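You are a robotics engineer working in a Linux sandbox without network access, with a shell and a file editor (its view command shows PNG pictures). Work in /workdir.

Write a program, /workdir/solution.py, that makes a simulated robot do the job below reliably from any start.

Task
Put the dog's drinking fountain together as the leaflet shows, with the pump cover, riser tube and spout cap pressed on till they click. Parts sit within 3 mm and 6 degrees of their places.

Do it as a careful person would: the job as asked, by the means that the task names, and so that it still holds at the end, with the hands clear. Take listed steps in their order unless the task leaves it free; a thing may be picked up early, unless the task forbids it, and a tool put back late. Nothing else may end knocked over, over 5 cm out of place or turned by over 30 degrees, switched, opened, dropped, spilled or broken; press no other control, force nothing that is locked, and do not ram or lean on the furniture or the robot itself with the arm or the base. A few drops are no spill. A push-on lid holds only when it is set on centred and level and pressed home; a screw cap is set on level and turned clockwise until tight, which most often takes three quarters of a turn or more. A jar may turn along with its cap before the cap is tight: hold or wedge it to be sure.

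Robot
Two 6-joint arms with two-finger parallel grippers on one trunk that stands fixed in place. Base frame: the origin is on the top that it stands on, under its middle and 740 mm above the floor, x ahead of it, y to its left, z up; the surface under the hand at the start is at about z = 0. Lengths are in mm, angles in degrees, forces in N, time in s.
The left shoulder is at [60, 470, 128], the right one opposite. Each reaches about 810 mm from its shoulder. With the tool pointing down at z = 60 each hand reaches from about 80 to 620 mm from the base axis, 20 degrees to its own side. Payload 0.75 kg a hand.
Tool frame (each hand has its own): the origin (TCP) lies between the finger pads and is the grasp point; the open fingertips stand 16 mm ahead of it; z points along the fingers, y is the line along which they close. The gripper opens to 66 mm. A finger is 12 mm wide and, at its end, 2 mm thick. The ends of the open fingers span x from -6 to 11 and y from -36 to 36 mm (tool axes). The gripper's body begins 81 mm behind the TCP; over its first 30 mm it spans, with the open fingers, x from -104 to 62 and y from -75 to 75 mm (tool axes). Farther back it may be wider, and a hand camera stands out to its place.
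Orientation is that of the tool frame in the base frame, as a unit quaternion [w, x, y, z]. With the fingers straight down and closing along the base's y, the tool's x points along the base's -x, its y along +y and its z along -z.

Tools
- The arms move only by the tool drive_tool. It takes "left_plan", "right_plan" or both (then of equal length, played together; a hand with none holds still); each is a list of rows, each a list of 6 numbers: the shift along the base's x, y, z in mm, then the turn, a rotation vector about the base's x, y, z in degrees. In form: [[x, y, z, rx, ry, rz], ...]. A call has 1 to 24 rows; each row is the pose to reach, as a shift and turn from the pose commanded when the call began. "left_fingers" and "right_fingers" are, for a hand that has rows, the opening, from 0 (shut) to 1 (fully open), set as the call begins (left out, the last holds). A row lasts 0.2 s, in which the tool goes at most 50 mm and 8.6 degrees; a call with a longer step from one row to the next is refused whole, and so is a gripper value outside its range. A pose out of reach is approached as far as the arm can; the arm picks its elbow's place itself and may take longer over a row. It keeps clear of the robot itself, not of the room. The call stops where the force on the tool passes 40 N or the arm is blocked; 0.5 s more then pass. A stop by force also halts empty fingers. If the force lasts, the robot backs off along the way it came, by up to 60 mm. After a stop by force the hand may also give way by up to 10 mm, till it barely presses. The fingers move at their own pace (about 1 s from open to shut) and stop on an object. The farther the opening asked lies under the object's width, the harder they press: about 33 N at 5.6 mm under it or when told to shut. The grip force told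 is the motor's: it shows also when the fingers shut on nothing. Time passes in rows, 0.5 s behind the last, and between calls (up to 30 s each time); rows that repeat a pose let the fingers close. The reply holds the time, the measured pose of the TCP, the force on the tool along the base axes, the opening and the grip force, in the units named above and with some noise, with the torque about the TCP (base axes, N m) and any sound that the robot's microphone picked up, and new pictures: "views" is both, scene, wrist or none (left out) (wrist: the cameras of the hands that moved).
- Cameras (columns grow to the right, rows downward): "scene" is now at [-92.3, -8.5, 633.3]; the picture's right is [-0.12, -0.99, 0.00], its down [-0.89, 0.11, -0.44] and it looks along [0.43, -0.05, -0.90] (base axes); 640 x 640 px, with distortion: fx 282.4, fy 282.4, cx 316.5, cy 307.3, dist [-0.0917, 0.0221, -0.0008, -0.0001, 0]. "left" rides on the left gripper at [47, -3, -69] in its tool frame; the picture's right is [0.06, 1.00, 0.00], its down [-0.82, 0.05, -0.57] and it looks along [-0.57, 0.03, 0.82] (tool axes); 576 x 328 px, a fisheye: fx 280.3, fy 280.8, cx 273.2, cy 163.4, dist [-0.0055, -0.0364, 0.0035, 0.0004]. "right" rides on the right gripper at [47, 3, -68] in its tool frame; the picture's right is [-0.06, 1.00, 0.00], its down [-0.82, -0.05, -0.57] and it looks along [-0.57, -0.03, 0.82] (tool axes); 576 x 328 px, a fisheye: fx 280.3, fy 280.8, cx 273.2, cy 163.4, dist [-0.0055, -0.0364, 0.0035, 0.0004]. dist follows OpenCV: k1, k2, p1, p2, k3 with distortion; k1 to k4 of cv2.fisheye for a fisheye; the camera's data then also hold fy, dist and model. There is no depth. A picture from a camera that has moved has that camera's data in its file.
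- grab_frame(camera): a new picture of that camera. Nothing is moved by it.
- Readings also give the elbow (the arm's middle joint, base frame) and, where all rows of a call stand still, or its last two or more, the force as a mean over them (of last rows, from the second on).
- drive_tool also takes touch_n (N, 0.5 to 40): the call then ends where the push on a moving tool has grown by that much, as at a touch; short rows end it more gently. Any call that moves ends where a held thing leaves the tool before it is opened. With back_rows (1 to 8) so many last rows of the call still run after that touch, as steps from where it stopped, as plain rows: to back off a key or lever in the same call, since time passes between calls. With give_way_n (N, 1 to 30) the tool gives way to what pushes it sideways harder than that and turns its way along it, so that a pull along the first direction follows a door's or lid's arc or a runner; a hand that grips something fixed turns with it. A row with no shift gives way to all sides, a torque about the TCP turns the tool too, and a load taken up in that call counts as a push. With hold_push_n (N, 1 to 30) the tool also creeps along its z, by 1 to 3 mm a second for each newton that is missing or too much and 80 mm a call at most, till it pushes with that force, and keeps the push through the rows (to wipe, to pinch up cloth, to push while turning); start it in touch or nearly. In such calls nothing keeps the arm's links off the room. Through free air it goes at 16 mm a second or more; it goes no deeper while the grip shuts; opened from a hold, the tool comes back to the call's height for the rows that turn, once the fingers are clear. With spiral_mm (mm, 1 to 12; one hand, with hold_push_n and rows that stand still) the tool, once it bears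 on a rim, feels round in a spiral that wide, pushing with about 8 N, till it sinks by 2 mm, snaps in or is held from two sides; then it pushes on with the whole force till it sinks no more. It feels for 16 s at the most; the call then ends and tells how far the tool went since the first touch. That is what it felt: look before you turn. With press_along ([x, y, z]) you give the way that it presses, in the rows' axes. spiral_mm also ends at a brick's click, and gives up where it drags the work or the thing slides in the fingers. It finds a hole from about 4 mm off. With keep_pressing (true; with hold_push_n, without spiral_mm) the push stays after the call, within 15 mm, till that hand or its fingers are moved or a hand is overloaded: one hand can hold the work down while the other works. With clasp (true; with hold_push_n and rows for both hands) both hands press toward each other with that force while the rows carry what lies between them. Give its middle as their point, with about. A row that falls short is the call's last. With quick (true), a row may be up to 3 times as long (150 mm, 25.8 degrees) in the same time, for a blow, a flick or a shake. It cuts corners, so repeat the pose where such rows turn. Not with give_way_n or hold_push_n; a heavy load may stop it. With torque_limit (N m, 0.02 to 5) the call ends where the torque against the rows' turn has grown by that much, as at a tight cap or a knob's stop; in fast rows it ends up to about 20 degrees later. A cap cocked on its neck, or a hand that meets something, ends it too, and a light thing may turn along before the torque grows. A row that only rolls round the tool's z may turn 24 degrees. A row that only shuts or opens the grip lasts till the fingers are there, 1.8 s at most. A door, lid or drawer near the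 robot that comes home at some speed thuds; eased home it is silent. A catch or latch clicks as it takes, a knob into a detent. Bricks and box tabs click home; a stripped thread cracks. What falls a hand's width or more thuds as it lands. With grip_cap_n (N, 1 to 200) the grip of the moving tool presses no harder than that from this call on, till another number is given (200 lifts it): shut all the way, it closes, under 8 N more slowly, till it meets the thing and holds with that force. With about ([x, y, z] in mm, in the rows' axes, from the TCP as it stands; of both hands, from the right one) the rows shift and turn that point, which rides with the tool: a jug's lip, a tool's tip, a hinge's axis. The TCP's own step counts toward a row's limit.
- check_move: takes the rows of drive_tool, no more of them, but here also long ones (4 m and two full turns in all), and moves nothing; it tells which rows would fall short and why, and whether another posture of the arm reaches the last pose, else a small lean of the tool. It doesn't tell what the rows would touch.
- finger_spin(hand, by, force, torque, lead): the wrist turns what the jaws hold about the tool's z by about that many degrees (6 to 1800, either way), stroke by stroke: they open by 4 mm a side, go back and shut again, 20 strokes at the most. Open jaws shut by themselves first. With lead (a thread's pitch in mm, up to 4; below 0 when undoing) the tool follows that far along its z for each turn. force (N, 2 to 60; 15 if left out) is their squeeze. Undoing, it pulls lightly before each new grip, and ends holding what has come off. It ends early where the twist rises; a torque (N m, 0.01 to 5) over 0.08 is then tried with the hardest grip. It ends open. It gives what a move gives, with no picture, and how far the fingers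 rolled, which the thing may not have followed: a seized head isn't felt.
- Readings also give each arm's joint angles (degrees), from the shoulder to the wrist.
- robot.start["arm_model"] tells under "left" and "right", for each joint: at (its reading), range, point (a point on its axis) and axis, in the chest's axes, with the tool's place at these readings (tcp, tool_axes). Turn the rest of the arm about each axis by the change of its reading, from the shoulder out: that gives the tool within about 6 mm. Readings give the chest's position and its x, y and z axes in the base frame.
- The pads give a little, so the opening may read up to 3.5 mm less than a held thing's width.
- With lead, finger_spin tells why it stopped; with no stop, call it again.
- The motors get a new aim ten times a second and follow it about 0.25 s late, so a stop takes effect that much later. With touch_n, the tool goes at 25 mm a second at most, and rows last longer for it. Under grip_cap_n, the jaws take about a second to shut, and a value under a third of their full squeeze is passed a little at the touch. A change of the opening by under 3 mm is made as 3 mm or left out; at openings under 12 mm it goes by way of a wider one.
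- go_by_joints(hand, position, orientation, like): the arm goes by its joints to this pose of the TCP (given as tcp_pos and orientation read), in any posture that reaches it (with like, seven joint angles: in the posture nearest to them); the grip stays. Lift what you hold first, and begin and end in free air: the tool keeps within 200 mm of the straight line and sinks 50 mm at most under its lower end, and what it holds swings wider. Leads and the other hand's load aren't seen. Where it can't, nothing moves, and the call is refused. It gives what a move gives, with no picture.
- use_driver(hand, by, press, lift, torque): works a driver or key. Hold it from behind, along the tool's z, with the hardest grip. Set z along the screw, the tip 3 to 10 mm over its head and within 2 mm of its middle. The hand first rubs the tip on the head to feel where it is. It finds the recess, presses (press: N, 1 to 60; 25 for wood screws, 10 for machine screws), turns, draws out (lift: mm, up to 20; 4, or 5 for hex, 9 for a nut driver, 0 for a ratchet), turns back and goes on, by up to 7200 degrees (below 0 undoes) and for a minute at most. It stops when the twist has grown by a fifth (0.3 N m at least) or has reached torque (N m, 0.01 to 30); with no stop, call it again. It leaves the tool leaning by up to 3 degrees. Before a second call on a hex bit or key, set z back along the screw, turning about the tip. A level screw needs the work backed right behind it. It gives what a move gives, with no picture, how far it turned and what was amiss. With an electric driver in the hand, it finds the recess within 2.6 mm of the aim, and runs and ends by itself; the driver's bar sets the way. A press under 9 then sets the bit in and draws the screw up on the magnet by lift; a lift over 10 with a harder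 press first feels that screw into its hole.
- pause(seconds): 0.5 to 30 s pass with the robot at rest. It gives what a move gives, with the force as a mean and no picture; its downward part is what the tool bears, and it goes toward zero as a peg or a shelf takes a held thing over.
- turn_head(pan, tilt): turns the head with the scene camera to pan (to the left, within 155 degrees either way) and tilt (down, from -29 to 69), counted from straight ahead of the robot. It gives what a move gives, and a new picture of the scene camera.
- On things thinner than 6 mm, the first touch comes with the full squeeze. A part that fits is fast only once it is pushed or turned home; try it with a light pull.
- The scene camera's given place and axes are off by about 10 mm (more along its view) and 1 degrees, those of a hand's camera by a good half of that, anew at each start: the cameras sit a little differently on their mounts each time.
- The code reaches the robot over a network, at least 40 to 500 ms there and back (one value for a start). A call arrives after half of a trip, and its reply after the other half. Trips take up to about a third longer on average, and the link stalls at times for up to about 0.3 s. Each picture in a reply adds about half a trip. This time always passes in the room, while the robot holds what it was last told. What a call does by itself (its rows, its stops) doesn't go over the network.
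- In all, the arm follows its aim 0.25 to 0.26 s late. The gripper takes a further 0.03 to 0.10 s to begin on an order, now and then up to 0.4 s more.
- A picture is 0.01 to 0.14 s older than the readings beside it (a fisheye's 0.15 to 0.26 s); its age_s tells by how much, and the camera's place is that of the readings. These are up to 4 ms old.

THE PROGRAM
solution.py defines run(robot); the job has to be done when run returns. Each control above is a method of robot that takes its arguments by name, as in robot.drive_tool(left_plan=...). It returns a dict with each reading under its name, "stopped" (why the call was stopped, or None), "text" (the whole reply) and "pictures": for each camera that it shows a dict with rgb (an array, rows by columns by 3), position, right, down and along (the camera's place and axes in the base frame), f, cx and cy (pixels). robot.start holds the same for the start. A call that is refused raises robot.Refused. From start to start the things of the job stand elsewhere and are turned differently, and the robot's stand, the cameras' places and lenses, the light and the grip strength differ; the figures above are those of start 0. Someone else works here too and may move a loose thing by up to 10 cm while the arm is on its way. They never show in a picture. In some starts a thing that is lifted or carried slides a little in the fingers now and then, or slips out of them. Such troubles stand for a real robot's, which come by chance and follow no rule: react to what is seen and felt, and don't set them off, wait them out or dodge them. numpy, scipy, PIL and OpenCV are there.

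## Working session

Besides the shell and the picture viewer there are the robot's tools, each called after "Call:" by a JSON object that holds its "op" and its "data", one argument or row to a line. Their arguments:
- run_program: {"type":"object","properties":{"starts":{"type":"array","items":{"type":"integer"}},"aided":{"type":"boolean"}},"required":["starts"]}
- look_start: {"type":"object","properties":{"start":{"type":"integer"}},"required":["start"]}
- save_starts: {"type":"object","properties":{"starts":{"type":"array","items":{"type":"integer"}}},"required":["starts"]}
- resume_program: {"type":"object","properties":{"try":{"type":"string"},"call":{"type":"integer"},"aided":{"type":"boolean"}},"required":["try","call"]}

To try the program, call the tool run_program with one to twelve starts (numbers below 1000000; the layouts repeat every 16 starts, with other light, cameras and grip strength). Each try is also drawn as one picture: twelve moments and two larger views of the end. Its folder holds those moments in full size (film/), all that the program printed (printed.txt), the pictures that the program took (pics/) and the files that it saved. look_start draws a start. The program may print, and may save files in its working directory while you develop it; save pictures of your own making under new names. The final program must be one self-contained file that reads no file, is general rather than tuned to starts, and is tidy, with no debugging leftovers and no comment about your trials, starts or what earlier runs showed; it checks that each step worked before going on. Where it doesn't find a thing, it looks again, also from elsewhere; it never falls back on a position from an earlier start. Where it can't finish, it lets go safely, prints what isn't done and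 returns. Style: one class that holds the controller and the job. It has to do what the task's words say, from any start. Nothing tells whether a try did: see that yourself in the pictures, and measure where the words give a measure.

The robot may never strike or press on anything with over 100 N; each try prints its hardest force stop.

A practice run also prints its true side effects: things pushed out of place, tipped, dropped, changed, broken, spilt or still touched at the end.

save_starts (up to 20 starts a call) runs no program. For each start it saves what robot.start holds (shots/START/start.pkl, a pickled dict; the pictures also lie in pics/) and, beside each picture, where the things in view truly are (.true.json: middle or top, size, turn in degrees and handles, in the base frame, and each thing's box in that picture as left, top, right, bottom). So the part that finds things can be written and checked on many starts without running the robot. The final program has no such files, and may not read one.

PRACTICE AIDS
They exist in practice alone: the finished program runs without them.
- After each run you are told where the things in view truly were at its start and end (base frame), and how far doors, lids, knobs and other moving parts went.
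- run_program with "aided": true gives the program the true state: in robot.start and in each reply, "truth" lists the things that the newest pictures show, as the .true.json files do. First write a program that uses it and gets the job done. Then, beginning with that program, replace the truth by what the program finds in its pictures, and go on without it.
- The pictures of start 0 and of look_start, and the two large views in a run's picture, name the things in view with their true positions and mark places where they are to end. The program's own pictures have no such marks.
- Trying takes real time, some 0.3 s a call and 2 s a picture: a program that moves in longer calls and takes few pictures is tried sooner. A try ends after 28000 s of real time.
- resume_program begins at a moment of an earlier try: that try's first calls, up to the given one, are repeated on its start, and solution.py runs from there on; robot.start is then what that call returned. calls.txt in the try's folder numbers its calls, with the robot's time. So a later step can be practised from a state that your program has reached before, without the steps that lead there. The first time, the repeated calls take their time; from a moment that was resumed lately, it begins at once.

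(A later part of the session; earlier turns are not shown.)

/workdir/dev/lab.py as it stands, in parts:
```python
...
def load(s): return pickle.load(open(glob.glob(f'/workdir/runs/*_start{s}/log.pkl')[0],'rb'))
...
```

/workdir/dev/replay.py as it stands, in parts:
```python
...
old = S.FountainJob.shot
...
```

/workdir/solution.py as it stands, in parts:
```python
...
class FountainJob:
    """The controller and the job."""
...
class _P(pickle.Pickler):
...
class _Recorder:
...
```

```bash
cd /workdir; for s in 65 70 72 73 74 78; do echo == $s; grep -E "MISHAP|inspect|UNSEEN|!!|unseen|relay|SLID" runs/017_start$s/mylog.txt | grep -v "held thing left" | cut -c1-220; done; sed -n 150,400p runs/017_start76/mylog.txt | grep -E "MISHAP|inspect|UNSEEN|!!|unseen|relay|SLID" | cut -c1-200
```

```text
== 65
[175]   !! drive_tool {'heard': 'snap'}
[258]   !! drive_tool {'heard': 'snap'}
[435] plan spout cap left tilts 0.0 0.0 yaws 290 280 roll 0.0 cost 0.0 relay [120.  96.   0.] lean 0
[441] observe spout cap UNSEEN
[441] MISHAP the spout cap is not where it was
[450] observe basin UNSEEN
[450] observe filter tray UNSEEN
[462] inspect [153.9 242.4   0. ] spout cap NONE true [238.1 270.6  -0.    0. ] []
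[475] inspect [236. 272.   0.] spout cap mid [238.5 271.6  13. ] lean 0.0 head 0.0 true [238.1 270.6  -0.    0. ] [((17.0), 0, 0), ((10.5), 180, 0)]
[475] plan spout cap left tilts 0.0 0.0 yaws 310 280 roll 0.0 cost 0.0 relay [120.  96.   0.] lean 0
[545]   !! drive_tool {'heard': 'snap'}
== 70
[59] plan impeller left tilts 10.0 10.0 yaws 295 280 roll 0.0 cost 1.75 relay [136.  64.   0.] lean 0
[152] plan pump cover left tilts 10.0 10.0 yaws 280 280 roll 0.0 cost 2.0 relay [136.  80.   0.] lean 0
[231]   !! drive_tool {'heard': 'snap'}
[236] plan foam sleeve left tilts 10.0 10.0 yaws 280 280 roll 0.0 cost 1.82 relay [136.  48.   0.] lean 0
[350]   !! drive_tool {'heard': 'snap'}
[361] observe filter tray UNSEEN
[361] MISHAP the filter tray is not where it was
[379] inspect [353.8 226.2   0. ] filter tray NONE true [330.2 128.8  -0.    0. ] []
[390] inspect [336. 128.   0.] filter tray mid [333.6 128.2  12. ] lean 0.0 head 0.0 true [330.2 128.8  -0.    0. ] [((25.0), 0, 0)]
[561] plan spout cap left tilts 0.0 0.0 yaws 300 275 roll 0.0 cost 0.01 relay [136.  80.   0.] lean 0
[633]   !! drive_tool {'heard': 'snap'}
== 72
[65] plan impeller left tilts 0.0 0.0 yaws 305 275 roll 0.0 cost 0.0 relay [120. -96.   0.] lean 0
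[72] observe impeller UNSEEN
[72] MISHAP the impeller is not where it was
[90] inspect [253.4 166.7   0. ] impeller NONE true [174.5 200.8   0.    0. ] []
[103] inspect [176. 200.   0.] impeller mid [178.2 202.1  16. ] lean 0.0 head 0.0 true [174.5 200.8   0.    0. ] [((9.0), 0, 0), ((7.6), 180, 0), ((7.0), 74, 45), ((6.9), 74, 60), ((6.6), 74, 75)]
[103] plan impeller left tilts 0.0 0.0 yaws 285 275 roll 0.0 cost 0.02 relay [120. -96.   0.] lean 0
[239]   !! drive_tool {'heard': 'snap'}
[329]   !! drive_tool {'heard': 'snap'}
[508] plan spout cap left tilts 0.0 0.0 yaws 305 280 roll 0.0 cost 0.0 relay [136.  80.   0.] lean 0
[584]   !! drive_tool {'heard': 'snap'}
== 73
[66] plan impeller left tilts 5.0 5.0 yaws 280 280 roll 0.0 cost 0.9 relay [136.  64.   0.] lean 0
[153] plan pump cover left tilts 0.0 0.0 yaws 270 270 roll 0.0 cost 0.02 relay [136.  64.   0.] lean 0
[232]   !! drive_tool {'heard': 'snap'}
[314]   !! drive_tool {'heard': 'snap'}
[319] plan filter tray left tilts 0.0 0.0 yaws 315 285 roll 0.0 cost 0.0 relay [152.  80.   0.] lean 0
[472]   !! drive_tool {'stopped': 'stopped in row 1 (right hand): the force on the tool passed its limit at 40 N (the readings are from after the', 'stopped in row 1 (right hand)': 'the force on the tool passed its limit
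[522] plan spout cap left tilts 0.0 0.0 yaws 300 280 roll 0.0 cost 0.0 relay [120.  96.   0.] lean 0
[595]   !! drive_tool {'heard': 'snap'}
== 74
[167]   !! drive_tool {'heard': 'snap'}
[269]   !! drive_tool {'heard': 'snap'}
[496]   !! drive_tool {'heard': 'snap'}
== 78
[81] load sup 0.68 chi 5.17 SLID [ 2.4 -0.   3.2] [-8.3  0. ]
[121] plan pump cover left tilts 30.0 30.0 yaws 275 295 roll 0.0 cost 5.7 relay [232.  80.   0.] lean 0
[199]   !! drive_tool {'heard': 'snap'}
[277]   !! drive_tool {'heard': 'snap'}
[301] MISHAP the filter tray slipped out of the fingers
[318] inspect [342.6 172.4   0. ] filter tray mid [335.6 195.6  12. ] lean 0.0 head 0.0 true [336.7 194.9  -0.    0. ] [((25.9), 0, 0)]
[459] MISHAP the steel lid slipped out of the fingers
[472] inspect [ 315.2 -458.6    0. ] steel lid mid [ 315.5 -458.3   10.2] lean 0.0 head 0.0 true [ 315.5 -458.2   -0.     0. ] [((41.3), 0, 0)]
[490] load sup 0.88 chi 1.11 SLID [-0.3  0.  -5.2] [-0.1 -0.1]
[514] plan spout cap left tilts 0.0 0.0 yaws 270 285 roll 0.0 cost 0.0 relay [168.  96.   0.] lean 0
[608]   !! drive_tool {'heard': 'snap'}
[1400]   !! drive_tool {'heard': 'snap'}
[1405] plan foam sleeve left tilts 0.0 0.0 yaws 320 280 roll 0.0 cost 0.0 relay [152.  32.   0.] lean 0
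[1455]   !! drive_tool {'stopped': 'stopped in row 2 (right hand): the held thing left the tool; the commanded pose is now the measured one', 'stopped in row 2 (right hand)': 'the held thing left the 
[1526]   !! drive_tool {'heard': 'snap'}
[1718] plan spout cap left tilts -20.0 -20.0 yaws 285 280 roll 0.0 cost 3.34 relay [136.  64.   0.] lean 0
[1788]   !! drive_tool {'heard': 'snap'}
```

```bash
cd /workdir; for r in runs/01[3457]_start*; do awk -v r=$r '/state .* foam/{f=1} /state .* riser/{f=0} f && /aimed|down|placed|tips/{print r, $0}' $r/mylog.txt | head -4| cut -c6-150; done
```

```text
014_start33 [228] aimed [-0.3  0.4 51.6] true [ 0.  0. 50.  0.] Fz 2.1 true-est [ 0.1 -0.2 -1.4]
014_start33 [232] down [-0.6  0.3 34.3] true [ 0.  0. 32.  5.] Fz 2.8
014_start33 [236] placed foam sleeve [-0.3  0.7  0.7] lean 0.56 sup 0.89 col 0.64 true [0. 0. 0. 0.]
014_start38 [316] aimed [-0.3  0.5 48.8] true [ 0.  1. 48.  0.] Fz 3.8 true-est [-0.2  0.4 -1.1]
014_start38 [320] down [-0.5 -0.2 35.4] true [ 0.  0. 34.  1.] Fz 4.2
014_start38 [324] placed foam sleeve [-0.5  0.   0.8] lean 0.55 sup 0.86 col 0.75 true [-1.  1.  0.  0.]
014_start40 [318] aimed [ 0.4  0.4 51.7] true [ 0.  0. 51.  0.] Fz 2.0 true-est [-0.2 -0.5 -0.7]
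014_start40 [324] down [-0.3 -0.2 34.4] true [-1. -1. 35.  4.] Fz 7.9
014_start40 [328] placed foam sleeve [ 0.9 -1.4 -0.2] lean 2.97 sup 0.78 col 0.77 true [0. 0. 0. 0.]
015_start37 [229] aimed [ 0.3  0.5 52.7] true [ 0.  0. 53.  1.] Fz 4.4 true-est [-0.  -0.2 -0. ]
015_start37 [234] down [-0.2  0.7 34.2] true [-1.  0. 35.  5.] Fz 6.0
015_start37 [238] placed foam sleeve [-0.5 -1.1  0.5] lean 0.53 sup 0.87 col 0.79 true [0. 0. 0. 0.]
015_start43 [212] aimed [-0.1  1.  47.8] true [ 0.  1. 46.  2.] Fz 0.2 true-est [-0.1  0.4 -0.5]
015_start43 [216] down [-0.6  0.4 33.6] true [-1.  1. 34.  4.] Fz 5.3
015_start43 [220] placed foam sleeve [-0.3  1.1  0.8] lean 0.47 sup 0.88 col 0.88 true [0. 1. 0. 0.]
015_start45 [269] aimed [ 0.2  0.3 50. ] true [ 0.  1. 49.  0.] Fz 2.8 true-est [ 0.1  0.5 -1. ]
015_start45 [276] down [ 0.3 -0.2 32.8] true [ 0.  1. 32.  3.] Fz -0.4
015_start45 [280] placed foam sleeve [-0.  -0.2  0.8] lean 1.07 sup 0.85 col 0.73 true [1. 0. 0. 0.]
015_start48 [246] aimed [-0.3 -0.3 52.1] true [-1.  0. 51.  1.] Fz -1.0 true-est [-0.3  0.5 -1.3]
015_start48 [251] down [-0.5  0.  32.6] true [-1.  0. 33.  4.] Fz 6.3
015_start48 [255] placed foam sleeve [-0.4  0.4  0.9] lean 0.23 sup 0.92 col 0.88 true [-1.  0.  0.  0.]
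017_start65 [208] aimed [-0.4  0.2 51.8] true [ 0.  0. 51.  0.] Fz 1.8 true-est [ 0.4  0.1 -1. ]
017_start65 [214] down [-1.   0.5 34.5] true [-2.  1. 36.  4.] Fz -0.7
017_start65 [218] placed foam sleeve [-0.6  0.6  0.8] lean 0.71 sup 0.79 col 0.79 true [0. 0. 0. 0.]
017_start70 [300] aimed [ 0.3 -0.  47.9] true [ 0.  0. 48.  0.] Fz 4.0 true-est [-0.5 -0.2 -0.1]
017_start70 [305] down [-0.6  0.8 35.2] true [-2.  1. 37.  9.] Fz 11.7
017_start70 [309] placed foam sleeve [1.  0.4 0.5] lean 0.94 sup 0.87 col 0.69 true [0. 1. 0. 0.]
017_start72 [273] aimed [ 0.5 -0.3 51.2] true [ 1. -1. 50.  0.] Fz 3.4 true-est [ 0.4 -0.6 -1.5]
017_start72 [279] down [-0.8 -0.1 35.1] true [-1.  0. 34.  3.] Fz 4.5
017_start72 [283] placed foam sleeve [-1.4  0.5  0.6] lean 0.61 sup 0.87 col 0.77 true [-1.  0.  0.  0.]
017_start73 [269] aimed [ 0.1  0.6 49.6] true [-1.  0. 49.  1.] Fz 3.5 true-est [-0.7 -0.5 -0.8]
017_start73 [273] down [-0.3  0.6 35.5] true [-1.  0. 38.  4.] Fz 6.6
017_start73 [277] placed foam sleeve [-1.2 -1.2  1. ] lean 0.33 sup 0.92 col 0.8 true [-1.  0.  0.  0.]
017_start74 [204] aimed [ 0.3  0.1 50.3] true [ 1.  0. 49.  1.] Fz -1.2 true-est [ 0.1  0.1 -1.5]
017_start74 [208] down [-0.5 -0.3 35.2] true [-1.  0. 36.  4.] Fz 3.9
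017_start74 [212] placed foam sleeve [ 0.6 -1.4  0.1] lean 4.03 sup 0.81 col 0.87 true [0. 0. 0. 0.]
017_start74 [223] tips [-0.4  0.7 -0.3] -0.3
017_start76 [1471] aimed [-1.2 -0.9 48.3] true [-1.  0. 47.  1.] Fz -1.2 true-est [ 0.3  0.7 -0.8]
017_start76 [1476] down [ 0.8  1.4 35.7] true [ 1.  2. 31.  9.] Fz 6.7
017_start76 [1480] placed foam sleeve [ 0.  -0.6  0.4] lean 1.69 sup 0.85 col 0.87 true [0. 0. 0. 0.]
017_start78 [232] aimed [-0.2 -0.3 50.8] true [ 0.  0. 50.  1.] Fz 0.5 true-est [ 0.1  0.5 -0.3]
017_start78 [237] down [-0.6 -0.4 32.7] true [-1.  0. 36.  5.] Fz 4.2
017_start78 [241] placed foam sleeve [-0.4 -0.1  0.8] lean 0.48 sup 0.94 col 0.93 true [0. 1. 0. 0.]
017_start79 [272] aimed [-0.4  0.2 50.2] true [ 0. -1. 48.  0.] Fz 1.8 true-est [ 0.4 -1.5 -2.5]
017_start79 [277] down [ 0.2 -1.4 38. ] true [ 0. -2. 31. 10.] Fz 10.7
017_start79 [281] placed foam sleeve UNSEEN col 0.57 true [ 0. -1. 30.  8.]
017_start79 [287] tips [-1.  -1.2 21.6] 7.6
```

```bash
cd /workdir; cat > /tmp/t19.py <<'E'
import pickle,numpy as np,glob,re
np.set_printoptions(suppress=True, precision=2, linewidth=220)
rows=[]
for r in sorted(glob.glob('runs/01[57]_start*')):
    st=pickle.load(open(r+'/steps.pkl','rb')); by={s[0]:s for s in st if s[1] in('left','right')}
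    part=None
    for l in open(r+'/mylog.txt'):
        m=re.match(r'\[(\d+)\] state \d+ (.*)',l)
        if m: part=m[2]
        m=re.match(r'\[(\d+)\] aimed',l)
        if m:
            n=int(m[1]); seq=[by[k] for k in range(n,n+4) if k in by]
            small=sum(by[k][4]==0.5 for k in range(n-3,n+1) if k in by)
            if len(seq)>=3: rows.append((part,small,[np.hypot(*s[2][:2]) for s in seq[:3]],[s[2][2] for s in seq[:3]],[s[4] for s in seq[:3]]))
for p in sorted({r[0] for r in rows}):
    a=np.array([r[2] for r in rows if r[0]==p]); print(p,len(a),'mean',a.mean(0),'max',a.max(0),'drop',np.mean([r[4] for r in rows if r[0]==p],0))
for k in range(5):
    a=np.array([r[2] for r in rows if r[1]==k]); print('small nudges',k,len(a),a.mean(0),np.percentile(a,90,axis=0))
# all steps: lateral change vs drop
D=[]
for r in sorted(glob.glob('runs/01[57]_start*')):
    st=pickle.load(open(r+'/steps.pkl','rb')); by={s[0]:s for s in st if s[1] in('left','right')}
    for n,s in by.items():
        if n-1 in by and n-2 in by and s[3]<6: D.append((s[4],by[n-1][4],np.hypot(*s[2][:2]),np.hypot(*by[n-1][2][:2]),by[n-1][2][2]-s[2][2]))
D=np.array(D)
for lo,hi in((0,1),(1,2),(2,3),(3,4.5),(4.5,6)):
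    for lo2,hi2 in((0,1),(1,3),(3,6)):
        m=(D[:,0]>=lo)&(D[:,0]<hi)&(D[:,1]>=lo2)&(D[:,1]<hi2)&(D[:,3]<1)
        if m.sum()>5: print('drop',lo,hi,'prev',lo2,hi2,m.sum(),'miss',D[m,2].mean().round(2),np.percentile(D[m,2],90).round(2),'sank',D[m,4].mean().round(1))
E
python3 /tmp/t19.py
```

```text
carbon filter 22 mean [0.5  0.73 0.74] max [1.26 1.35 1.87] drop [1.2  4.96 3.38]
filter tray 11 mean [0.67 0.57 0.79] max [1.66 1.45 1.36] drop [1.28 5.   5.  ]
foam sleeve 12 mean [0.58 0.81 1.03] max [1.49 1.65 2.7 ] drop [1.28 5.   5.  ]
impeller 12 mean [0.77 0.83 0.78] max [1.68 2.24 1.58] drop [0.78 5.   5.  ]
pump 12 mean [0.88 0.87 0.7 ] max [2.2  1.88 1.73] drop [0.85 4.96 3.68]
pump cover 12 mean [0.62 0.62 0.52] max [1.56 0.93 0.87] drop [1.06 3.58 2.1 ]
riser tube 11 mean [0.65 0.68 0.9 ] max [1.71 1.39 2.9 ] drop [1.06 5.   4.96]
spout cap 11 mean [0.57 0.59 0.43] max [1.12 1.14 0.71] drop [0.95 5.   4.78]
steel lid 11 mean [0.56 0.69 0.69] max [1.04 1.56 1.18] drop [0.84 5.   5.  ]
small nudges 0 47 [0.53 0.67 0.67] [0.72 1.13 1.2 ]
small nudges 1 19 [0.5  0.65 0.73] [0.95 1.14 1.4 ]
small nudges 2 20 [0.89 0.66 0.8 ] [1.66 0.99 1.29]
small nudges 3 14 [0.62 0.83 0.84] [1.16 1.62 1.43]
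small nudges 4 14 [0.81 0.91 0.75] [0.99 1.34 1.11]
drop 0 1 prev 0 1 50 miss 0.76 1.25 sank 0.7
drop 0 1 prev 1 3 31 miss 0.78 1.04 sank 0.9
drop 1 2 prev 1 3 214 miss 0.61 1.07 sank 1.1
drop 1 2 prev 3 6 143 miss 0.68 1.15 sank 1.7
drop 2 3 prev 1 3 7 miss 0.84 1.39 sank 3.2
drop 2 3 prev 3 6 71 miss 0.71 1.18 sank 2.5
drop 3 4.5 prev 3 6 90 miss 0.66 1.22 sank 3.2
drop 4.5 6 prev 0 1 37 miss 0.75 1.29 sank 4.3
drop 4.5 6 prev 1 3 31 miss 0.64 1.12 sank 4.6
drop 4.5 6 prev 3 6 270 miss 0.7 1.17 sank 4.9
```

```bash
cd /workdir; cat > /tmp/t20.py <<'E'
import pickle,numpy as np,glob,re
for r in sorted(glob.glob('runs/01[4567]_start*')):
    try: st=pickle.load(open(r+'/steps.pkl','rb'))
    except Exception: continue
    for l in open(r+'/mylog.txt'):
        m=re.match(r'\[(\d+)\] inspect \[(.*?)\] (.*?) mid \[(.*?)\] lean (\S+) head (\S+) true \[(.*?)\]',l)
        if m:
            n=int(m[1]); g=max([s for s in st if s[0]==n and s[1]=='guess'],key=lambda s:s[2]); mid=np.array(m[4].split(),float); t=np.array(m[7].split(),float)
            ok=np.hypot(*(mid-t[:3])[:2])<7 and abs(float(m[5])-t[3])<12
            print(r[5:],n,m[3],'OK ' if ok else 'BAD',round(g[2],1),'lean',m[5],t[3],[(round(float(a),2),round(float(b),2),c) for a,b,c in g[4]])
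E
python3 /tmp/t20.py | sort -k3,4 -s | cut -c1-170
```

```text
015_start45 360 filter tray OK  24.5 lean 0.0 0.0 [(0.99, 0.86, 196), (0.99, 0.88, 194)]
016_start55 357 filter tray BAD 2.6 lean 0.0 0.0 [(0.61, 0.0, 157), (0.52, 0.0, 155)]
017_start70 390 filter tray OK  25.0 lean 0.0 0.0 [(0.98, 1.0, 196), (0.94, 0.91, 197)]
017_start78 318 filter tray OK  25.9 lean 0.0 0.0 [(0.97, 1.0, 188), (0.98, 0.98, 205)]
017_start79 239 foam sleeve OK  20.9 lean 0.0 0.0 [(0.85, 0.73, 295), (0.85, 0.71, 292)]
017_start79 305 foam sleeve OK  18.4 lean 0.0 0.0 [(0.92, 0.69, 209), (0.88, 0.62, 208)]
017_start79 336 foam sleeve BAD 4.6 lean 86.71 51.0 [(0.5, 1.0, 173), (0.46, 0.75, 121)]
017_start79 355 foam sleeve BAD 4.0 lean 177.42 45.0 [(0.45, 0.85, 132), (0.48, 0.85, 196)]
017_start79 440 foam sleeve BAD 3.5 lean 96.29 43.0 [(0.44, 0.65, 184), (0.49, 0.75, 147)]
017_start79 453 foam sleeve BAD 3.3 lean 100.08 43.0 [(0.43, 0.54, 167), (0.52, 0.58, 141)]
017_start79 472 foam sleeve BAD 6.0 lean 85.93 46.0 [(0.52, 0.61, 237), (0.54, 0.83, 145)]
017_start79 495 foam sleeve BAD 2.6 lean 86.98 46.0 [(0.42, 0.83, 148), (0.46, 0.73, 131)]
017_start79 523 foam sleeve BAD 5.2 lean 85.16 46.0 [(0.5, 0.88, 113), (0.53, 1.0, 130)]
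017_start79 546 foam sleeve BAD 3.5 lean 87.13 55.0 [(0.44, 0.8, 243), (0.44, 0.62, 310)]
017_start79 565 foam sleeve BAD 3.2 lean 96.24 59.0 [(0.44, 0.72, 296), (0.44, 0.9, 130)]
017_start79 585 foam sleeve BAD 4.0 lean 94.61 62.0 [(0.41, 0.21, 251), (0.57, 0.93, 118)]
017_start79 665 foam sleeve BAD 4.5 lean 91.46 62.0 [(0.5, 0.78, 264), (0.43, 0.79, 175)]
017_start79 756 foam sleeve BAD 5.2 lean 87.33 62.0 [(0.49, 0.46, 180), (0.5, 0.81, 306)]
017_start79 779 foam sleeve BAD 5.8 lean 94.12 62.0 [(0.62, 0.95, 118), (0.42, 0.95, 206)]
017_start79 865 foam sleeve BAD 5.3 lean 85.71 62.0 [(0.53, 0.9, 150), (0.46, 0.78, 242)]
014_start40 120 impeller BAD 7.0 lean 137.47 90.0 [(0.63, 0.98, 109), (0.55, 0.79, 104)]
014_start40 143 impeller OK  9.9 lean 79.42 90.0 [(0.69, 0.9, 93), (0.74, 0.96, 89)]
017_start72 103 impeller OK  9.0 lean 0.0 0.0 [(0.68, 0.98, 74), (0.72, 0.94, 85)]
017_start76 1280 impeller OK  11.1 lean 0.0 0.0 [(0.75, 0.96, 75), (0.79, 0.98, 87)]
017_start76 335 pump BAD 7.4 lean 175.31 141.0 [(0.72, 0.36, 192), (0.6, 0.31, 211)]
017_start76 367 pump BAD 5.8 lean 174.76 141.0 [(0.58, 0.16, 198), (0.68, 0.32, 187)]
017_start76 393 pump BAD 5.0 lean 178.85 141.0 [(0.65, 0.23, 179), (0.55, 0.17, 230)]
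017_start76 423 pump BAD 6.4 lean 174.42 141.0 [(0.73, 0.38, 185), (0.52, 0.27, 218)]
017_start76 446 pump BAD 5.0 lean 174.95 141.0 [(0.52, 0.17, 197), (0.62, 0.35, 221)]
017_start76 831 pump BAD 5.7 lean 176.36 141.0 [(0.55, 0.25, 194), (0.66, 0.38, 175)]
017_start76 854 pump BAD 4.9 lean 179.46 141.0 [(0.58, 0.17, 208), (0.56, 0.4, 206)]
017_start76 877 pump BAD 6.9 lean 174.25 141.0 [(0.59, 0.29, 221), (0.7, 0.33, 193)]
017_start76 1030 pump BAD 4.8 lean 175.01 141.0 [(0.68, 0.24, 189), (0.51, 0.16, 171)]
017_start76 1074 pump BAD 6.8 lean 165.4 141.0 [(0.51, 0.73, 262), (0.53, 0.77, 241)]
016_start50 62 pump OK  8.7 lean 91.29 90.0 [(0.7, 0.48, 222), (0.63, 0.35, 228)]
016_start50 119 pump OK  16.8 lean 89.66 90.0 [(0.84, 0.58, 292), (0.86, 0.44, 264)]
016_start51 65 pump OK  17.5 lean 0.0 0.0 [(0.67, 0.92, 355), (0.72, 0.79, 356)]
017_start76 1128 pump OK  13.3 lean 178.46 180.0 [(0.78, 0.6, 250), (0.69, 0.54, 268)]
017_start76 1167 pump OK  22.9 lean 89.48 90.0 [(0.79, 1.0, 292), (0.87, 1.0, 223)]
016_start50 802 pump cover OK  7.3 lean 138.46 137.0 [(0.82, 0.16, 175), (0.66, 0.24, 195)]
016_start50 931 pump cover OK  9.8 lean 137.86 137.0 [(0.89, 0.21, 232), (0.79, 0.16, 190)]
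016_start50 955 pump cover OK  7.7 lean 136.85 137.0 [(0.82, 0.23, 144), (0.66, 0.31, 205)]
016_start50 1019 pump cover BAD 6.3 lean 96.33 137.0 [(0.48, 0.94, 256), (0.57, 0.5, 228)]
016_start50 1044 pump cover BAD 10.9 lean 86.85 137.0 [(0.51, 0.9, 139), (0.73, 0.9, 249)]
016_start55 193 pump cover OK  20.4 lean 0.0 0.0 [(0.82, 0.96, 218), (0.82, 0.98, 216)]
016_start51 348 riser tube OK  16.8 lean 88.27 90.0 [(1.0, 0.67, 84), (0.95, 1.0, 120)]
016_start51 612 riser tube BAD 22.2 lean 0.0 180.0 [(0.84, 0.92, 216), (0.9, 1.0, 214)]
016_start51 739 riser tube OK  22.4 lean 180.0 180.0 [(0.87, 0.9, 201), (0.9, 1.0, 212)]
016_start51 784 riser tube OK  16.9 lean 85.9 90.0 [(0.86, 0.56, 143), (0.92, 0.96, 159)]
017_start65 475 spout cap OK  17.0 lean 0.0 0.0 [(0.74, 1.0, 187), (0.78, 1.0, 188)]
017_start78 472 steel lid OK  41.3 lean 0.0 0.0 [(0.85, 1.0, 761), (0.85, 0.98, 760)]
```

```bash
cd /workdir; awk -F'[][]' '$2>=440 && $2<=490' runs/017_start73/mylog.txt | cut -c1-330; python3 - <<'E'
import pickle,numpy as np
np.set_printoptions(suppress=True, precision=1, linewidth=220)
st=pickle.load(open('runs/017_start73/steps.pkl','rb')); start,calls=pickle.load(open('runs/017_start73/log.pkl','rb'))
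by={s[0]:s for s in st if s[1] in('left','right')}
for n in range(462,480):
    name,kw,r=calls[n-1]; h='left' if 'left_plan' in kw else 'right'
    print(n,h,len(kw[h+'_plan']),np.array(kw[h+'_plan'][-1]),by[n][2:] if n in by else '',r[h+'_tcp_pos'],r[h+'_opening'],r[h+'_force'],[(x['name'][-6:],x['centre'][:2],x['foot_top_z'],x['tilt']) for x in r.get('truth') or [] if any(k in x['name'] for k in('lid',))])
print(calls[471][2]['stopped'])
E
for r in runs/01[457]_start*; do awk -v r=$r '/state .* impeller/{f=1} /state .* cover/{f=0} f && /load|aimed|placed|tips/{print r, $0}' $r/mylog.txt | cut -c6-150; done
```

```text
[441] placed carbon filter [-0.  -0.3  0.8] lean 0.92 sup 0.87 col 0.46 true [-0.1  0.5 -0.   0. ]
[441] state 441 carbon filter
[445] pocket 131.75 277.67 40.35 0.87
[445] plan carbon filter right tilts 10.0 10.0 yaws 140 120 roll 0.0 cost 7.82 
[456] grip [ 0.5 -1.4 -2.1] 50.2
[466] aimed [-0.1  0.4 11.5] true [-0.2  1.  11.   1. ] Fz 4.3 true-est [ 0.3  0.3 -0.6]
[470] down [0.3 0.8 3.4] true [0.8 1.  3.  0. ] Fz 15.1
[470] rests [0.3 0.8 3.4] true [0.8 1.  3.  0. ] Fz 15.1
[472]   !! drive_tool {'stopped': 'stopped in row 1 (right hand): the force on the tool passed its limit at 40 N (the readings are from after the', 'stopped in row 1 (right hand)': 'the force on the tool passed its limit at 40 N (the readings are from after the stop); the commanded pose is n'}
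[474] placed carbon filter [ 0.5 -1.5 -2.2] lean 2.75 sup 0.5 col 0.25 true [ 0.8 -1.  37.   1. ]
[481] tips [-0.6 -0.6 -0. ] 3.7
[484] placed carbon filter [-1.  -1.   0.2] lean 0.61 sup 0.89 col 0.46 true [-1.2 -0.8 -0.   0. ]
[484] state 484 steel lid
[484] plan steel lid right tilts 0.0 0.0 yaws 0 105 roll 0.0 cost 0.42 
462 right 1 [0. 0. 0. 0. 0. 0.]  [221.3, -88.3, 135.8] 50.2 [0.5, 0.9, 3.8] [('el lid', [412.0, -468.0], [0.0, 20.0], 0)]
463 right 3 [  1.1   0.5 -13.1  -0.2   0.1  -0. ]  [222.1, -86.8, 122.1] 50.2 [0.0, 0.9, 4.4] [('el lid', [412.0, -468.0], [0.0, 20.0], 0)]
464 right 1 [ 1.   0.7 -5.   0.   0.   0. ] (array([-0.7, -0.3, 16.5]), 4.8, np.float64(5.0)) [222.7, -86.1, 116.8] 50.2 [0.4, 1.2, 4.8] [('el lid', [412.0, -468.0], [0.0, 20.0], 0)]
465 right 1 [ 0.5  0.2 -3.6  0.   0.  -0. ] (array([-0.7, -0. , 13.6]), 4.4, np.float64(3.5649719754352307)) [222.7, -85.8, 113.9] 50.2 [-0.2, 1.7, 4.4] [('el lid', [412.0, -468.0], [0.0, 20.0], 0)]
466 right 1 [ 0.5 -0.  -1.7  0.   0.  -0. ] (array([-0.1,  0.4, 11.5]), 4.3, np.float64(1.6816343779992253)) [223.3, -85.4, 111.8] 50.2 [0.3, 1.8, 4.3] [('el lid', [412.0, -468.0], [0.0, 20.0], 0)]
467 right 1 [-0.  -0.1 -5.   0.   0.  -0. ] (array([-0. ,  1. ,  7.2]), 4.1, np.float64(5.0)) [223.4, -84.8, 107.5] 50.2 [0.3, 1.8, 4.1] [('el lid', [412.0, -468.0], [0.0, 20.0], 0)]
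468 right 1 [-0.  -0.6 -4.7  0.   0.  -0. ] (array([0.4, 0.7, 3.9]), 6.8, np.float64(4.674847450674892)) [223.8, -85.1, 104.2] 50.2 [1.6, 2.4, 6.8] [('el lid', [412.0, -468.0], [0.0, 20.0], 0)]
469 right 1 [-0.2 -0.4 -2.5 -0.  -0.  -0. ] (array([0.4, 0.8, 3.6]), 13.5, np.float64(2.5296804490576363)) [223.8, -85.0, 103.9] 50.2 [2.3, 3.6, 13.5] [('el lid', [412.0, -468.0], [0.0, 20.0], 0)]
470 right 1 [-0.2 -0.5 -2.3 -0.1  0.  -0. ] (array([0.3, 0.8, 3.4]), 15.1, np.float64(2.33917570599478)) [223.7, -85.1, 103.7] 50.2 [2.4, 4.4, 15.1] [('el lid', [412.0, -468.0], [0.0, 20.0], 0)]
471 right 2 [-1.   1.8 11.6  1.4 -0.6  0.2]  [223.7, -85.1, 103.7] 50.2 [2.7, 7.5, 1.7] [('el lid', [412.0, -468.0], [0.0, 20.0], 0)]
472 right 2 [0. 0. 0. 0. 0. 0.]  [223.9, -84.2, 105.5] 57.3 [0.9, 1.8, 1.3] [('el lid', [412.0, -468.0], [0.0, 20.0], 0)]
473 right 5 [ 0.6  0.8 46.8  0.7 -0.4  0.1]  [223.2, -85.9, 141.8] 51.5 [0.6, 0.3, -7.0] [('el lid', [412.0, -468.0], [0.0, 20.0], 0)]
474 right 1 [0. 0. 0. 0. 0. 0.]  [223.3, -85.8, 142.2] 51.5 [0.5, 1.2, -7.0] [('el lid', [412.0, -468.0], [0.0, 20.0], 0)]
475 right 2 [-0.4 -1.4  7.  -0.3  0.1  0.1]  [222.4, -87.0, 148.0] 51.5 [1.0, 1.3, -7.0] [('el lid', [412.0, -468.0], [0.0, 20.0], 0)]
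476 right 2 [ -0.1  -4.1 -24.5  -1.6   1.9  -0.3]  [224.1, -88.7, 138.9] 51.5 [0.8, 1.9, 5.0] [('el lid', [412.0, -468.0], [0.0, 20.0], 0)]
477 right 2 [0. 0. 0. 0. 0. 0.]  [224.2, -88.6, 138.5] 50.2 [0.4, 1.0, 4.3] [('el lid', [412.0, -468.0], [0.0, 20.0], 0)]
478 right 1 [-0.   0.4 -7.1  0.2 -0.2 -0. ] (array([-0.7, -0.3, 18.4]), 4.8, np.float64(5.0)) [223.6, -87.6, 131.8] 50.2 [1.4, 1.0, 4.8] [('el lid', [412.0, -468.0], [0.0, 20.0], 0)]
479 right 1 [ 0.1 -0.1 -7.   0.2 -0.1 -0. ] (array([-1. ,  0.1,  9.6]), 4.8, np.float64(5.0)) [223.3, -87.2, 123.0] 50.2 [0.4, 1.2, 4.8] [('el lid', [412.0, -468.0], [0.0, 20.0], 0)]
stopped in row 1 (right hand): the force on the tool passed its limit at 40 N (the readings are from after the stop); the commanded pose is now the measured one
014_start33 [89] load sup 0.78 chi 14.93  [ 0.8 -0.2  0.8] [-0.6  0.1]
014_start33 [96] load sup 0.74 chi 9.88  [ 0.1 -0.2  0.3] [-0.5  0.1]
014_start33 [99] load sup 0.71 chi 8.69  [-0.2 -0.2  0.1] [-0.4  0.1]
014_start33 [108] aimed [-1.3 -0.3 18.3] true [-2.  -1.  17.3  1. ] Fz -1.2 true-est [-0.5 -0.5 -1. ]
014_start33 [122] placed impeller [-0.2 -0.7  7.8] lean 6.05 sup 0.92 col 0.94 true [ 0.  -1.   0.3  0. ]
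014_start33 [136] tips [0.5 1.8 0.2] 11.0
014_start33 [139] placed impeller [-0.5 -1.2  9.3] lean 4.85 sup 0.91 col 0.94 true [ 0.  -1.   0.3  0. ]
014_start38 [115] load sup 0.62 chi 16.15  [0.5 0.4 0.4] [-0.4 -0. ]
014_start38 [119] load sup 0.58 chi 17.47  [0.8 0.3 0.8] [-0.5  0. ]
014_start38 [127] aimed [ 0.1  0.5 19.7] true [ 0.   1.  20.3  0. ] Fz 3.3 true-est [-0.1  0.3  0.3]
014_start38 [136] placed impeller [ 0.5 -0.3  4.5] lean 5.84 sup 0.79 col 0.98 true [0.  0.  0.3 0. ]
014_start38 [149] tips [0.9 1.  0.8] 12.6
014_start38 [152] placed impeller [-0.8 -1.5  7.2] lean 5.44 sup 0.64 col 0.94 true [0.  0.  0.3 0. ]
014_start40 [157] load sup 0.88 chi 6.51  [-0.1  0.1  0.8] [-0.4  0. ]
014_start40 [204] aimed [ 0.1  0.2 17.7] true [ 1.   1.  17.3  1. ] Fz 3.6 true-est [ 0.6  0.6 -0.6]
014_start40 [214] placed impeller [0.9 0.2 9.5] lean 8.73 sup 0.69 col 0.98 true [0.  0.  0.3 0. ]
014_start40 [226] tips [0.1 0.2 0.9] 12.8
014_start40 [229] placed impeller [1.8 2.7 4.5] lean 10.33 sup 0.69 col 0.96 true [0.  1.  0.3 0. ]
015_start37 [89] aimed [ 0.2 -0.4 21.2] true [ 1.   0.  20.3  0. ] Fz 3.5 true-est [ 0.7  0.6 -0.6]
015_start37 [100] placed impeller [1.2 3.8 2.9] lean 11.5 sup 0.69 col 0.94 true [1.  1.  0.3 0. ]
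015_start37 [113] tips [-0.  -0.3  0.9] 13.9
015_start37 [116] placed impeller [0.9 1.5 5.3] lean 7.18 sup 0.75 col 0.9 true [1.  1.  0.3 0. ]
015_start43 [97] aimed [ 0.5  0.8 16.8] true [ 1.   1.  16.3  1. ] Fz 1.4 true-est [ 0.4  0.2 -0. ]
015_start43 [105] placed impeller [-0.7 -1.8  5.5] lean 7.49 sup 0.81 col 0.96 true [0.  0.  0.3 0. ]
015_start43 [119] tips [-0.5 -0.6  0.9] 8.4
015_start43 [122] placed impeller [-0.3 -0.2  7. ] lean 6.06 sup 0.71 col 0.94 true [0.  0.  0.3 0. ]
015_start45 [167] aimed [-0.4 -0.3 16.3] true [ 0.   1.  16.3  1. ] Fz -0.3 true-est [0.6 0.7 0.2]
015_start45 [176] placed impeller [1.7 0.7 1.4] lean 7.99 sup 0.59 col 0.94 true [0.  0.  0.3 0. ]
015_start45 [190] tips [-0.4  0.   0.9] 8.4
015_start45 [193] placed impeller [2.5 2.6 3.8] lean 11.63 sup 0.69 col 0.94 true [0.  1.  0.3 0. ]
015_start48 [143] aimed [ 0.1  0.7 19.8] true [ 0.   0.  17.3  1. ] Fz -1.8 true-est [-0.2 -0.8 -2.1]
015_start48 [155] placed impeller [-1.3 -1.8  6.1] lean 6.87 sup 0.76 col 1.0 true [ 0.  -1.   0.3  0. ]
015_start48 [169] tips [-0.4  0.8  0.7] 5.1
015_start48 [172] placed impeller [-0.9 -2.4  4.2] lean 5.57 sup 0.66 col 1.0 true [ 0.  -1.   0.3  0. ]
017_start65 [86] load sup 0.66 chi 9.37  [ 0.6 -0.2  0.5] [-0.4  0. ]
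017_start65 [96] load sup 0.7 chi 6.27  [ 0.2 -0.1  0.2] [-0.4  0. ]
017_start65 [103] aimed [ 0.3  0.2 20.5] true [ 0.   0.  20.3  1. ] Fz 1.2 true-est [-0.6 -0.5 -0.3]
017_start65 [113] placed impeller [0.5 0.3 4.6] lean 5.03 sup 0.8 col 0.81 true [ 0.  -1.   0.3  0. ]
017_start65 [127] tips [-0.3 -0.3  0.5] 3.5
017_start65 [130] placed impeller [-0.8  0.3  5.6] lean 5.22 sup 0.73 col 0.85 true [-1.  -1.   0.3  0. ]
017_start70 [114] load sup 0.6 chi 6.14  [ 0.8 -0.1  0.9] [-0.3 -0. ]
017_start70 [127] aimed [-1.2 -1.2 16.8] true [-1.  -1.  16.3  1. ] Fz -0.9 true-est [-0.1  0.1 -0.3]
017_start70 [136] placed impeller [0.1 2.5 4.7] lean 10.19 sup 0.68 col 0.94 true [0.  0.  0.3 0. ]
017_start70 [149] tips [ 0.2 -0.8  0.8] 8.0
017_start70 [152] placed impeller [0.7 0.8 7.5] lean 9.64 sup 0.75 col 0.96 true [0.  0.  0.3 0. ]
017_start72 [124] load sup 0.55 chi 16.32  [ 1.1 -0.   1.4] [-0.4 -0. ]
017_start72 [172] aimed [-0.1  0.2 18.2] true [ 1.   1.  18.3  1. ] Fz 4.1 true-est [0.9 0.9 0.1]
017_start72 [182] placed impeller [0.9 0.1 7.9] lean 8.4 sup 0.63 col 0.92 true [1.  1.  0.3 0. ]
017_start72 [196] tips [0.6 0.5 1.4] 12.5
017_start72 [199] placed impeller [-0.   1.8  0.9] lean 4.42 sup 0.53 col 0.96 true [1.  1.  0.3 0. ]
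017_start73 [120] load sup 0.63 chi 15.43  [0.8 0.2 0.7] [-0.4 -0.1]
017_start73 [129] aimed [-1.1  0.3 17.6] true [-1.   0.  18.3  0. ] Fz 4.5 true-est [-0.   0.   0.3]
017_start73 [139] placed impeller [-2.2 -5.1  7.1] lean 2.21 sup 0.78 col 0.98 true [0.  0.  0.3 0. ]
017_start73 [150] tips [-0.6  0.5  1.4] 14.0
017_start73 [153] placed impeller [-0.6 -1.6  7.1] lean 2.74 sup 0.73 col 0.94 true [0.  0.  0.3 0. ]
017_start74 [99] aimed [ 0.2 -0.4 19. ] true [ 1.   0.  19.3  0. ] Fz 3.7 true-est [0.6 0.6 0.1]
017_start74 [110] placed impeller [-0.3  1.4  4.7] lean 7.33 sup 0.62 col 0.96 true [0.  0.  0.3 0. ]
017_start74 [122] tips [0.8 0.5 0.7] 11.8
017_start74 [125] placed impeller [0.9 2.5 4.5] lean 10.67 sup 0.57 col 0.96 true [0.  0.  0.3 0. ]
017_start76 [1297] load sup 0.55 chi 6.07  [ 0.7 -0.1  0.9] [-0.3  0. ]
017_start76 [1338] aimed [ 0.2 -0.5 20.5] true [ 1.   0.  20.3  0. ] Fz 4.0 true-est [0.9 1.1 0.2]
017_start76 [1349] placed impeller [-0.   1.2  5.4] lean 9.89 sup 0.64 col 0.92 true [0.  0.  0.3 0. ]
017_start76 [1362] tips [-0.  -0.   1.4] 13.0
017_start76 [1365] placed impeller [-0.3  0.9  8.8] lean 10.06 sup 0.68 col 0.88 true [0.  0.  0.3 0. ]
017_start78 [81] load sup 0.68 chi 5.17 SLID [ 2.4 -0.   3.2] [-8.3  0. ]
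017_start78 [85] load sup 0.6 chi 13.4  [0.8 0.3 0.6] [-0.4 -0. ]
017_start78 [88] load sup 0.54 chi 6.3  [0.3 0.2 0.2] [-0.3 -0. ]
017_start78 [95] aimed [-1.4 -0.9 18. ] true [-1.  -1.  17.3  0. ] Fz -1.2 true-est [ 0.2  0.1 -0.8]
017_start78 [106] placed impeller [ 2.6 -0.9  3.8] lean 6.81 sup 0.71 col 0.88 true [0.  0.  0.3 0. ]
017_start78 [118] tips [-0.2  0.3  0.9] 11.2
017_start78 [121] placed impeller [3.8 0.1 2.1] lean 9.98 sup 0.74 col 0.96 true [1.  0.  0.3 0. ]
017_start79 [118] load sup 0.66 chi 7.38 SLID [ 2.7 -0.4  3.9] [-8.6  0.2]
017_start79 [124] load sup 0.54 chi 12.78  [ 1.  -0.1  1.1] [-0.3 -0. ]
017_start79 [127] load sup 0.59 chi 11.58  [0.9 0.2 0.9] [-0.3 -0. ]
017_start79 [132] aimed [-0.5 -0.2 19.9] true [ 0.   0.  19.3  1. ] Fz 3.2 true-est [ 0.4  0.2 -0.6]
017_start79 [143] placed impeller [0.8 1.8 6.3] lean 10.1 sup 0.71 col 0.98 true [-1.   0.   0.3  0. ]
017_start79 [153] tips [ 0.1 -0.3  0.7] 7.4
017_start79 [156] placed impeller [0.1 0.3 7.5] lean 5.35 sup 0.74 col 0.96 true [-1.   0.   0.3  0. ]
```

```bash
cd /workdir; cat dev/replay.py | head -40; cat > dev/loads.py <<'E'
"""Replay runs with their own code; save every measure_load's inputs."""
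import sys, os, pickle, importlib.util, copy, numpy as np
os.environ['OMP_NUM_THREADS']='1'
run=sys.argv[1]; d=f'/tmp/loads/{run}'; os.makedirs(d,exist_ok=True); os.chdir(d); open('mylog.txt','w')
spec=importlib.util.spec_from_file_location('sol',f'/workdir/runs/{run}/solution.py'); S=importlib.util.module_from_spec(spec); spec.loader.exec_module(S)
start,calls=pickle.load(open(f'/workdir/runs/{run}/log.pkl','rb')); limit=int(sys.argv[2]) if len(sys.argv)>2 else 10**6
class Stop(BaseException): pass
class R:
    class Refused(Exception): pass
    n=0
    def __getattr__(s,name):
        def call(**kw):
            if R.n>=min(len(calls),limit): raise Stop
            c=calls[R.n]; R.n+=1
            if c[0]!=name or set(c[1])!=set(kw): print('diverged at',R.n); raise Stop
            return c[2]
        return call
r=R(); r.start=start; old=S.FountainJob.measure_load
def ml(self,hand,shot):
    S._P(open(f'load_{R.n}.pkl','wb')).dump(({k:v for k,v in self.__dict__.items() if k not in('robot','recent','sightings')},hand)); old(self,hand,shot)
S.FountainJob.measure_load=ml
try: S.FountainJob(S._Recorder(r)).run()
except Stop: pass
print(run,R.n,len(calls))
E
time (for s in 65 70 72 73 74 78; do echo 017_start$s; done; echo 017_start79 330) | xargs -P2 -L1 python3 dev/loads.py 2>&1 | grep -v Trouble
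```

```text
"""Replay a run with its own solution.py; dump every picture with the map of that moment."""
import sys, os, pickle, importlib.util, numpy as np
run = sys.argv[1]; os.makedirs(f'/tmp/rp/{run}', exist_ok=True); os.chdir(f'/tmp/rp/{run}')
spec = importlib.util.spec_from_file_location('sol', f'/workdir/runs/{run}/solution.py'); S = importlib.util.module_from_spec(spec); spec.loader.exec_module(S)
start, calls = pickle.load(open(f'/workdir/runs/{run}/log.pkl', 'rb'))
class R:
    class Refused(Exception): pass
    def __init__(s): s.start, s.n = start, 0
    def __getattr__(s, name):
        def call(**kw):
            s.n += 1; return calls[s.n - 1][2]
        return call
robot, out = R(), []
old = S.FountainJob.shot
def shot(self, camera, reply):
    s = old(self, camera, reply); load = self.load.get(camera)
    out.append(dict(n=robot.n, camera=camera, lens=s.lens, opening=s.opening, mount=self.mount.get(camera), eye=self.eye(s),
                    things=[(t.part.name, t.position.copy(), t.seated, getattr(t, 'rotation', np.eye(3))) for t in self.things], load=load and (load.part.name, load.pose, load.gripped),
                    truth=dict(S._NOW), leaflet=self.leaflet))
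    return s
S.FountainJob.shot = shot
S.run(robot)
pickle.dump(out, open(f'/workdir/runs/{run}/shots.pkl', 'wb')); print(run, len(out), robot.n, len(calls))
The fountain is put together.
017_start70 641 641
The fountain is put together.
017_start65 553 553
The fountain is put together.
017_start73 603 603
The fountain is put together.
017_start72 592 592
The fountain is put together.
017_start74 505 505
The fountain is put together.
017_start78 613 613
017_start79 330 1031
real	2m0.460s
user	3m34.250s
sys	0m3.174s
```

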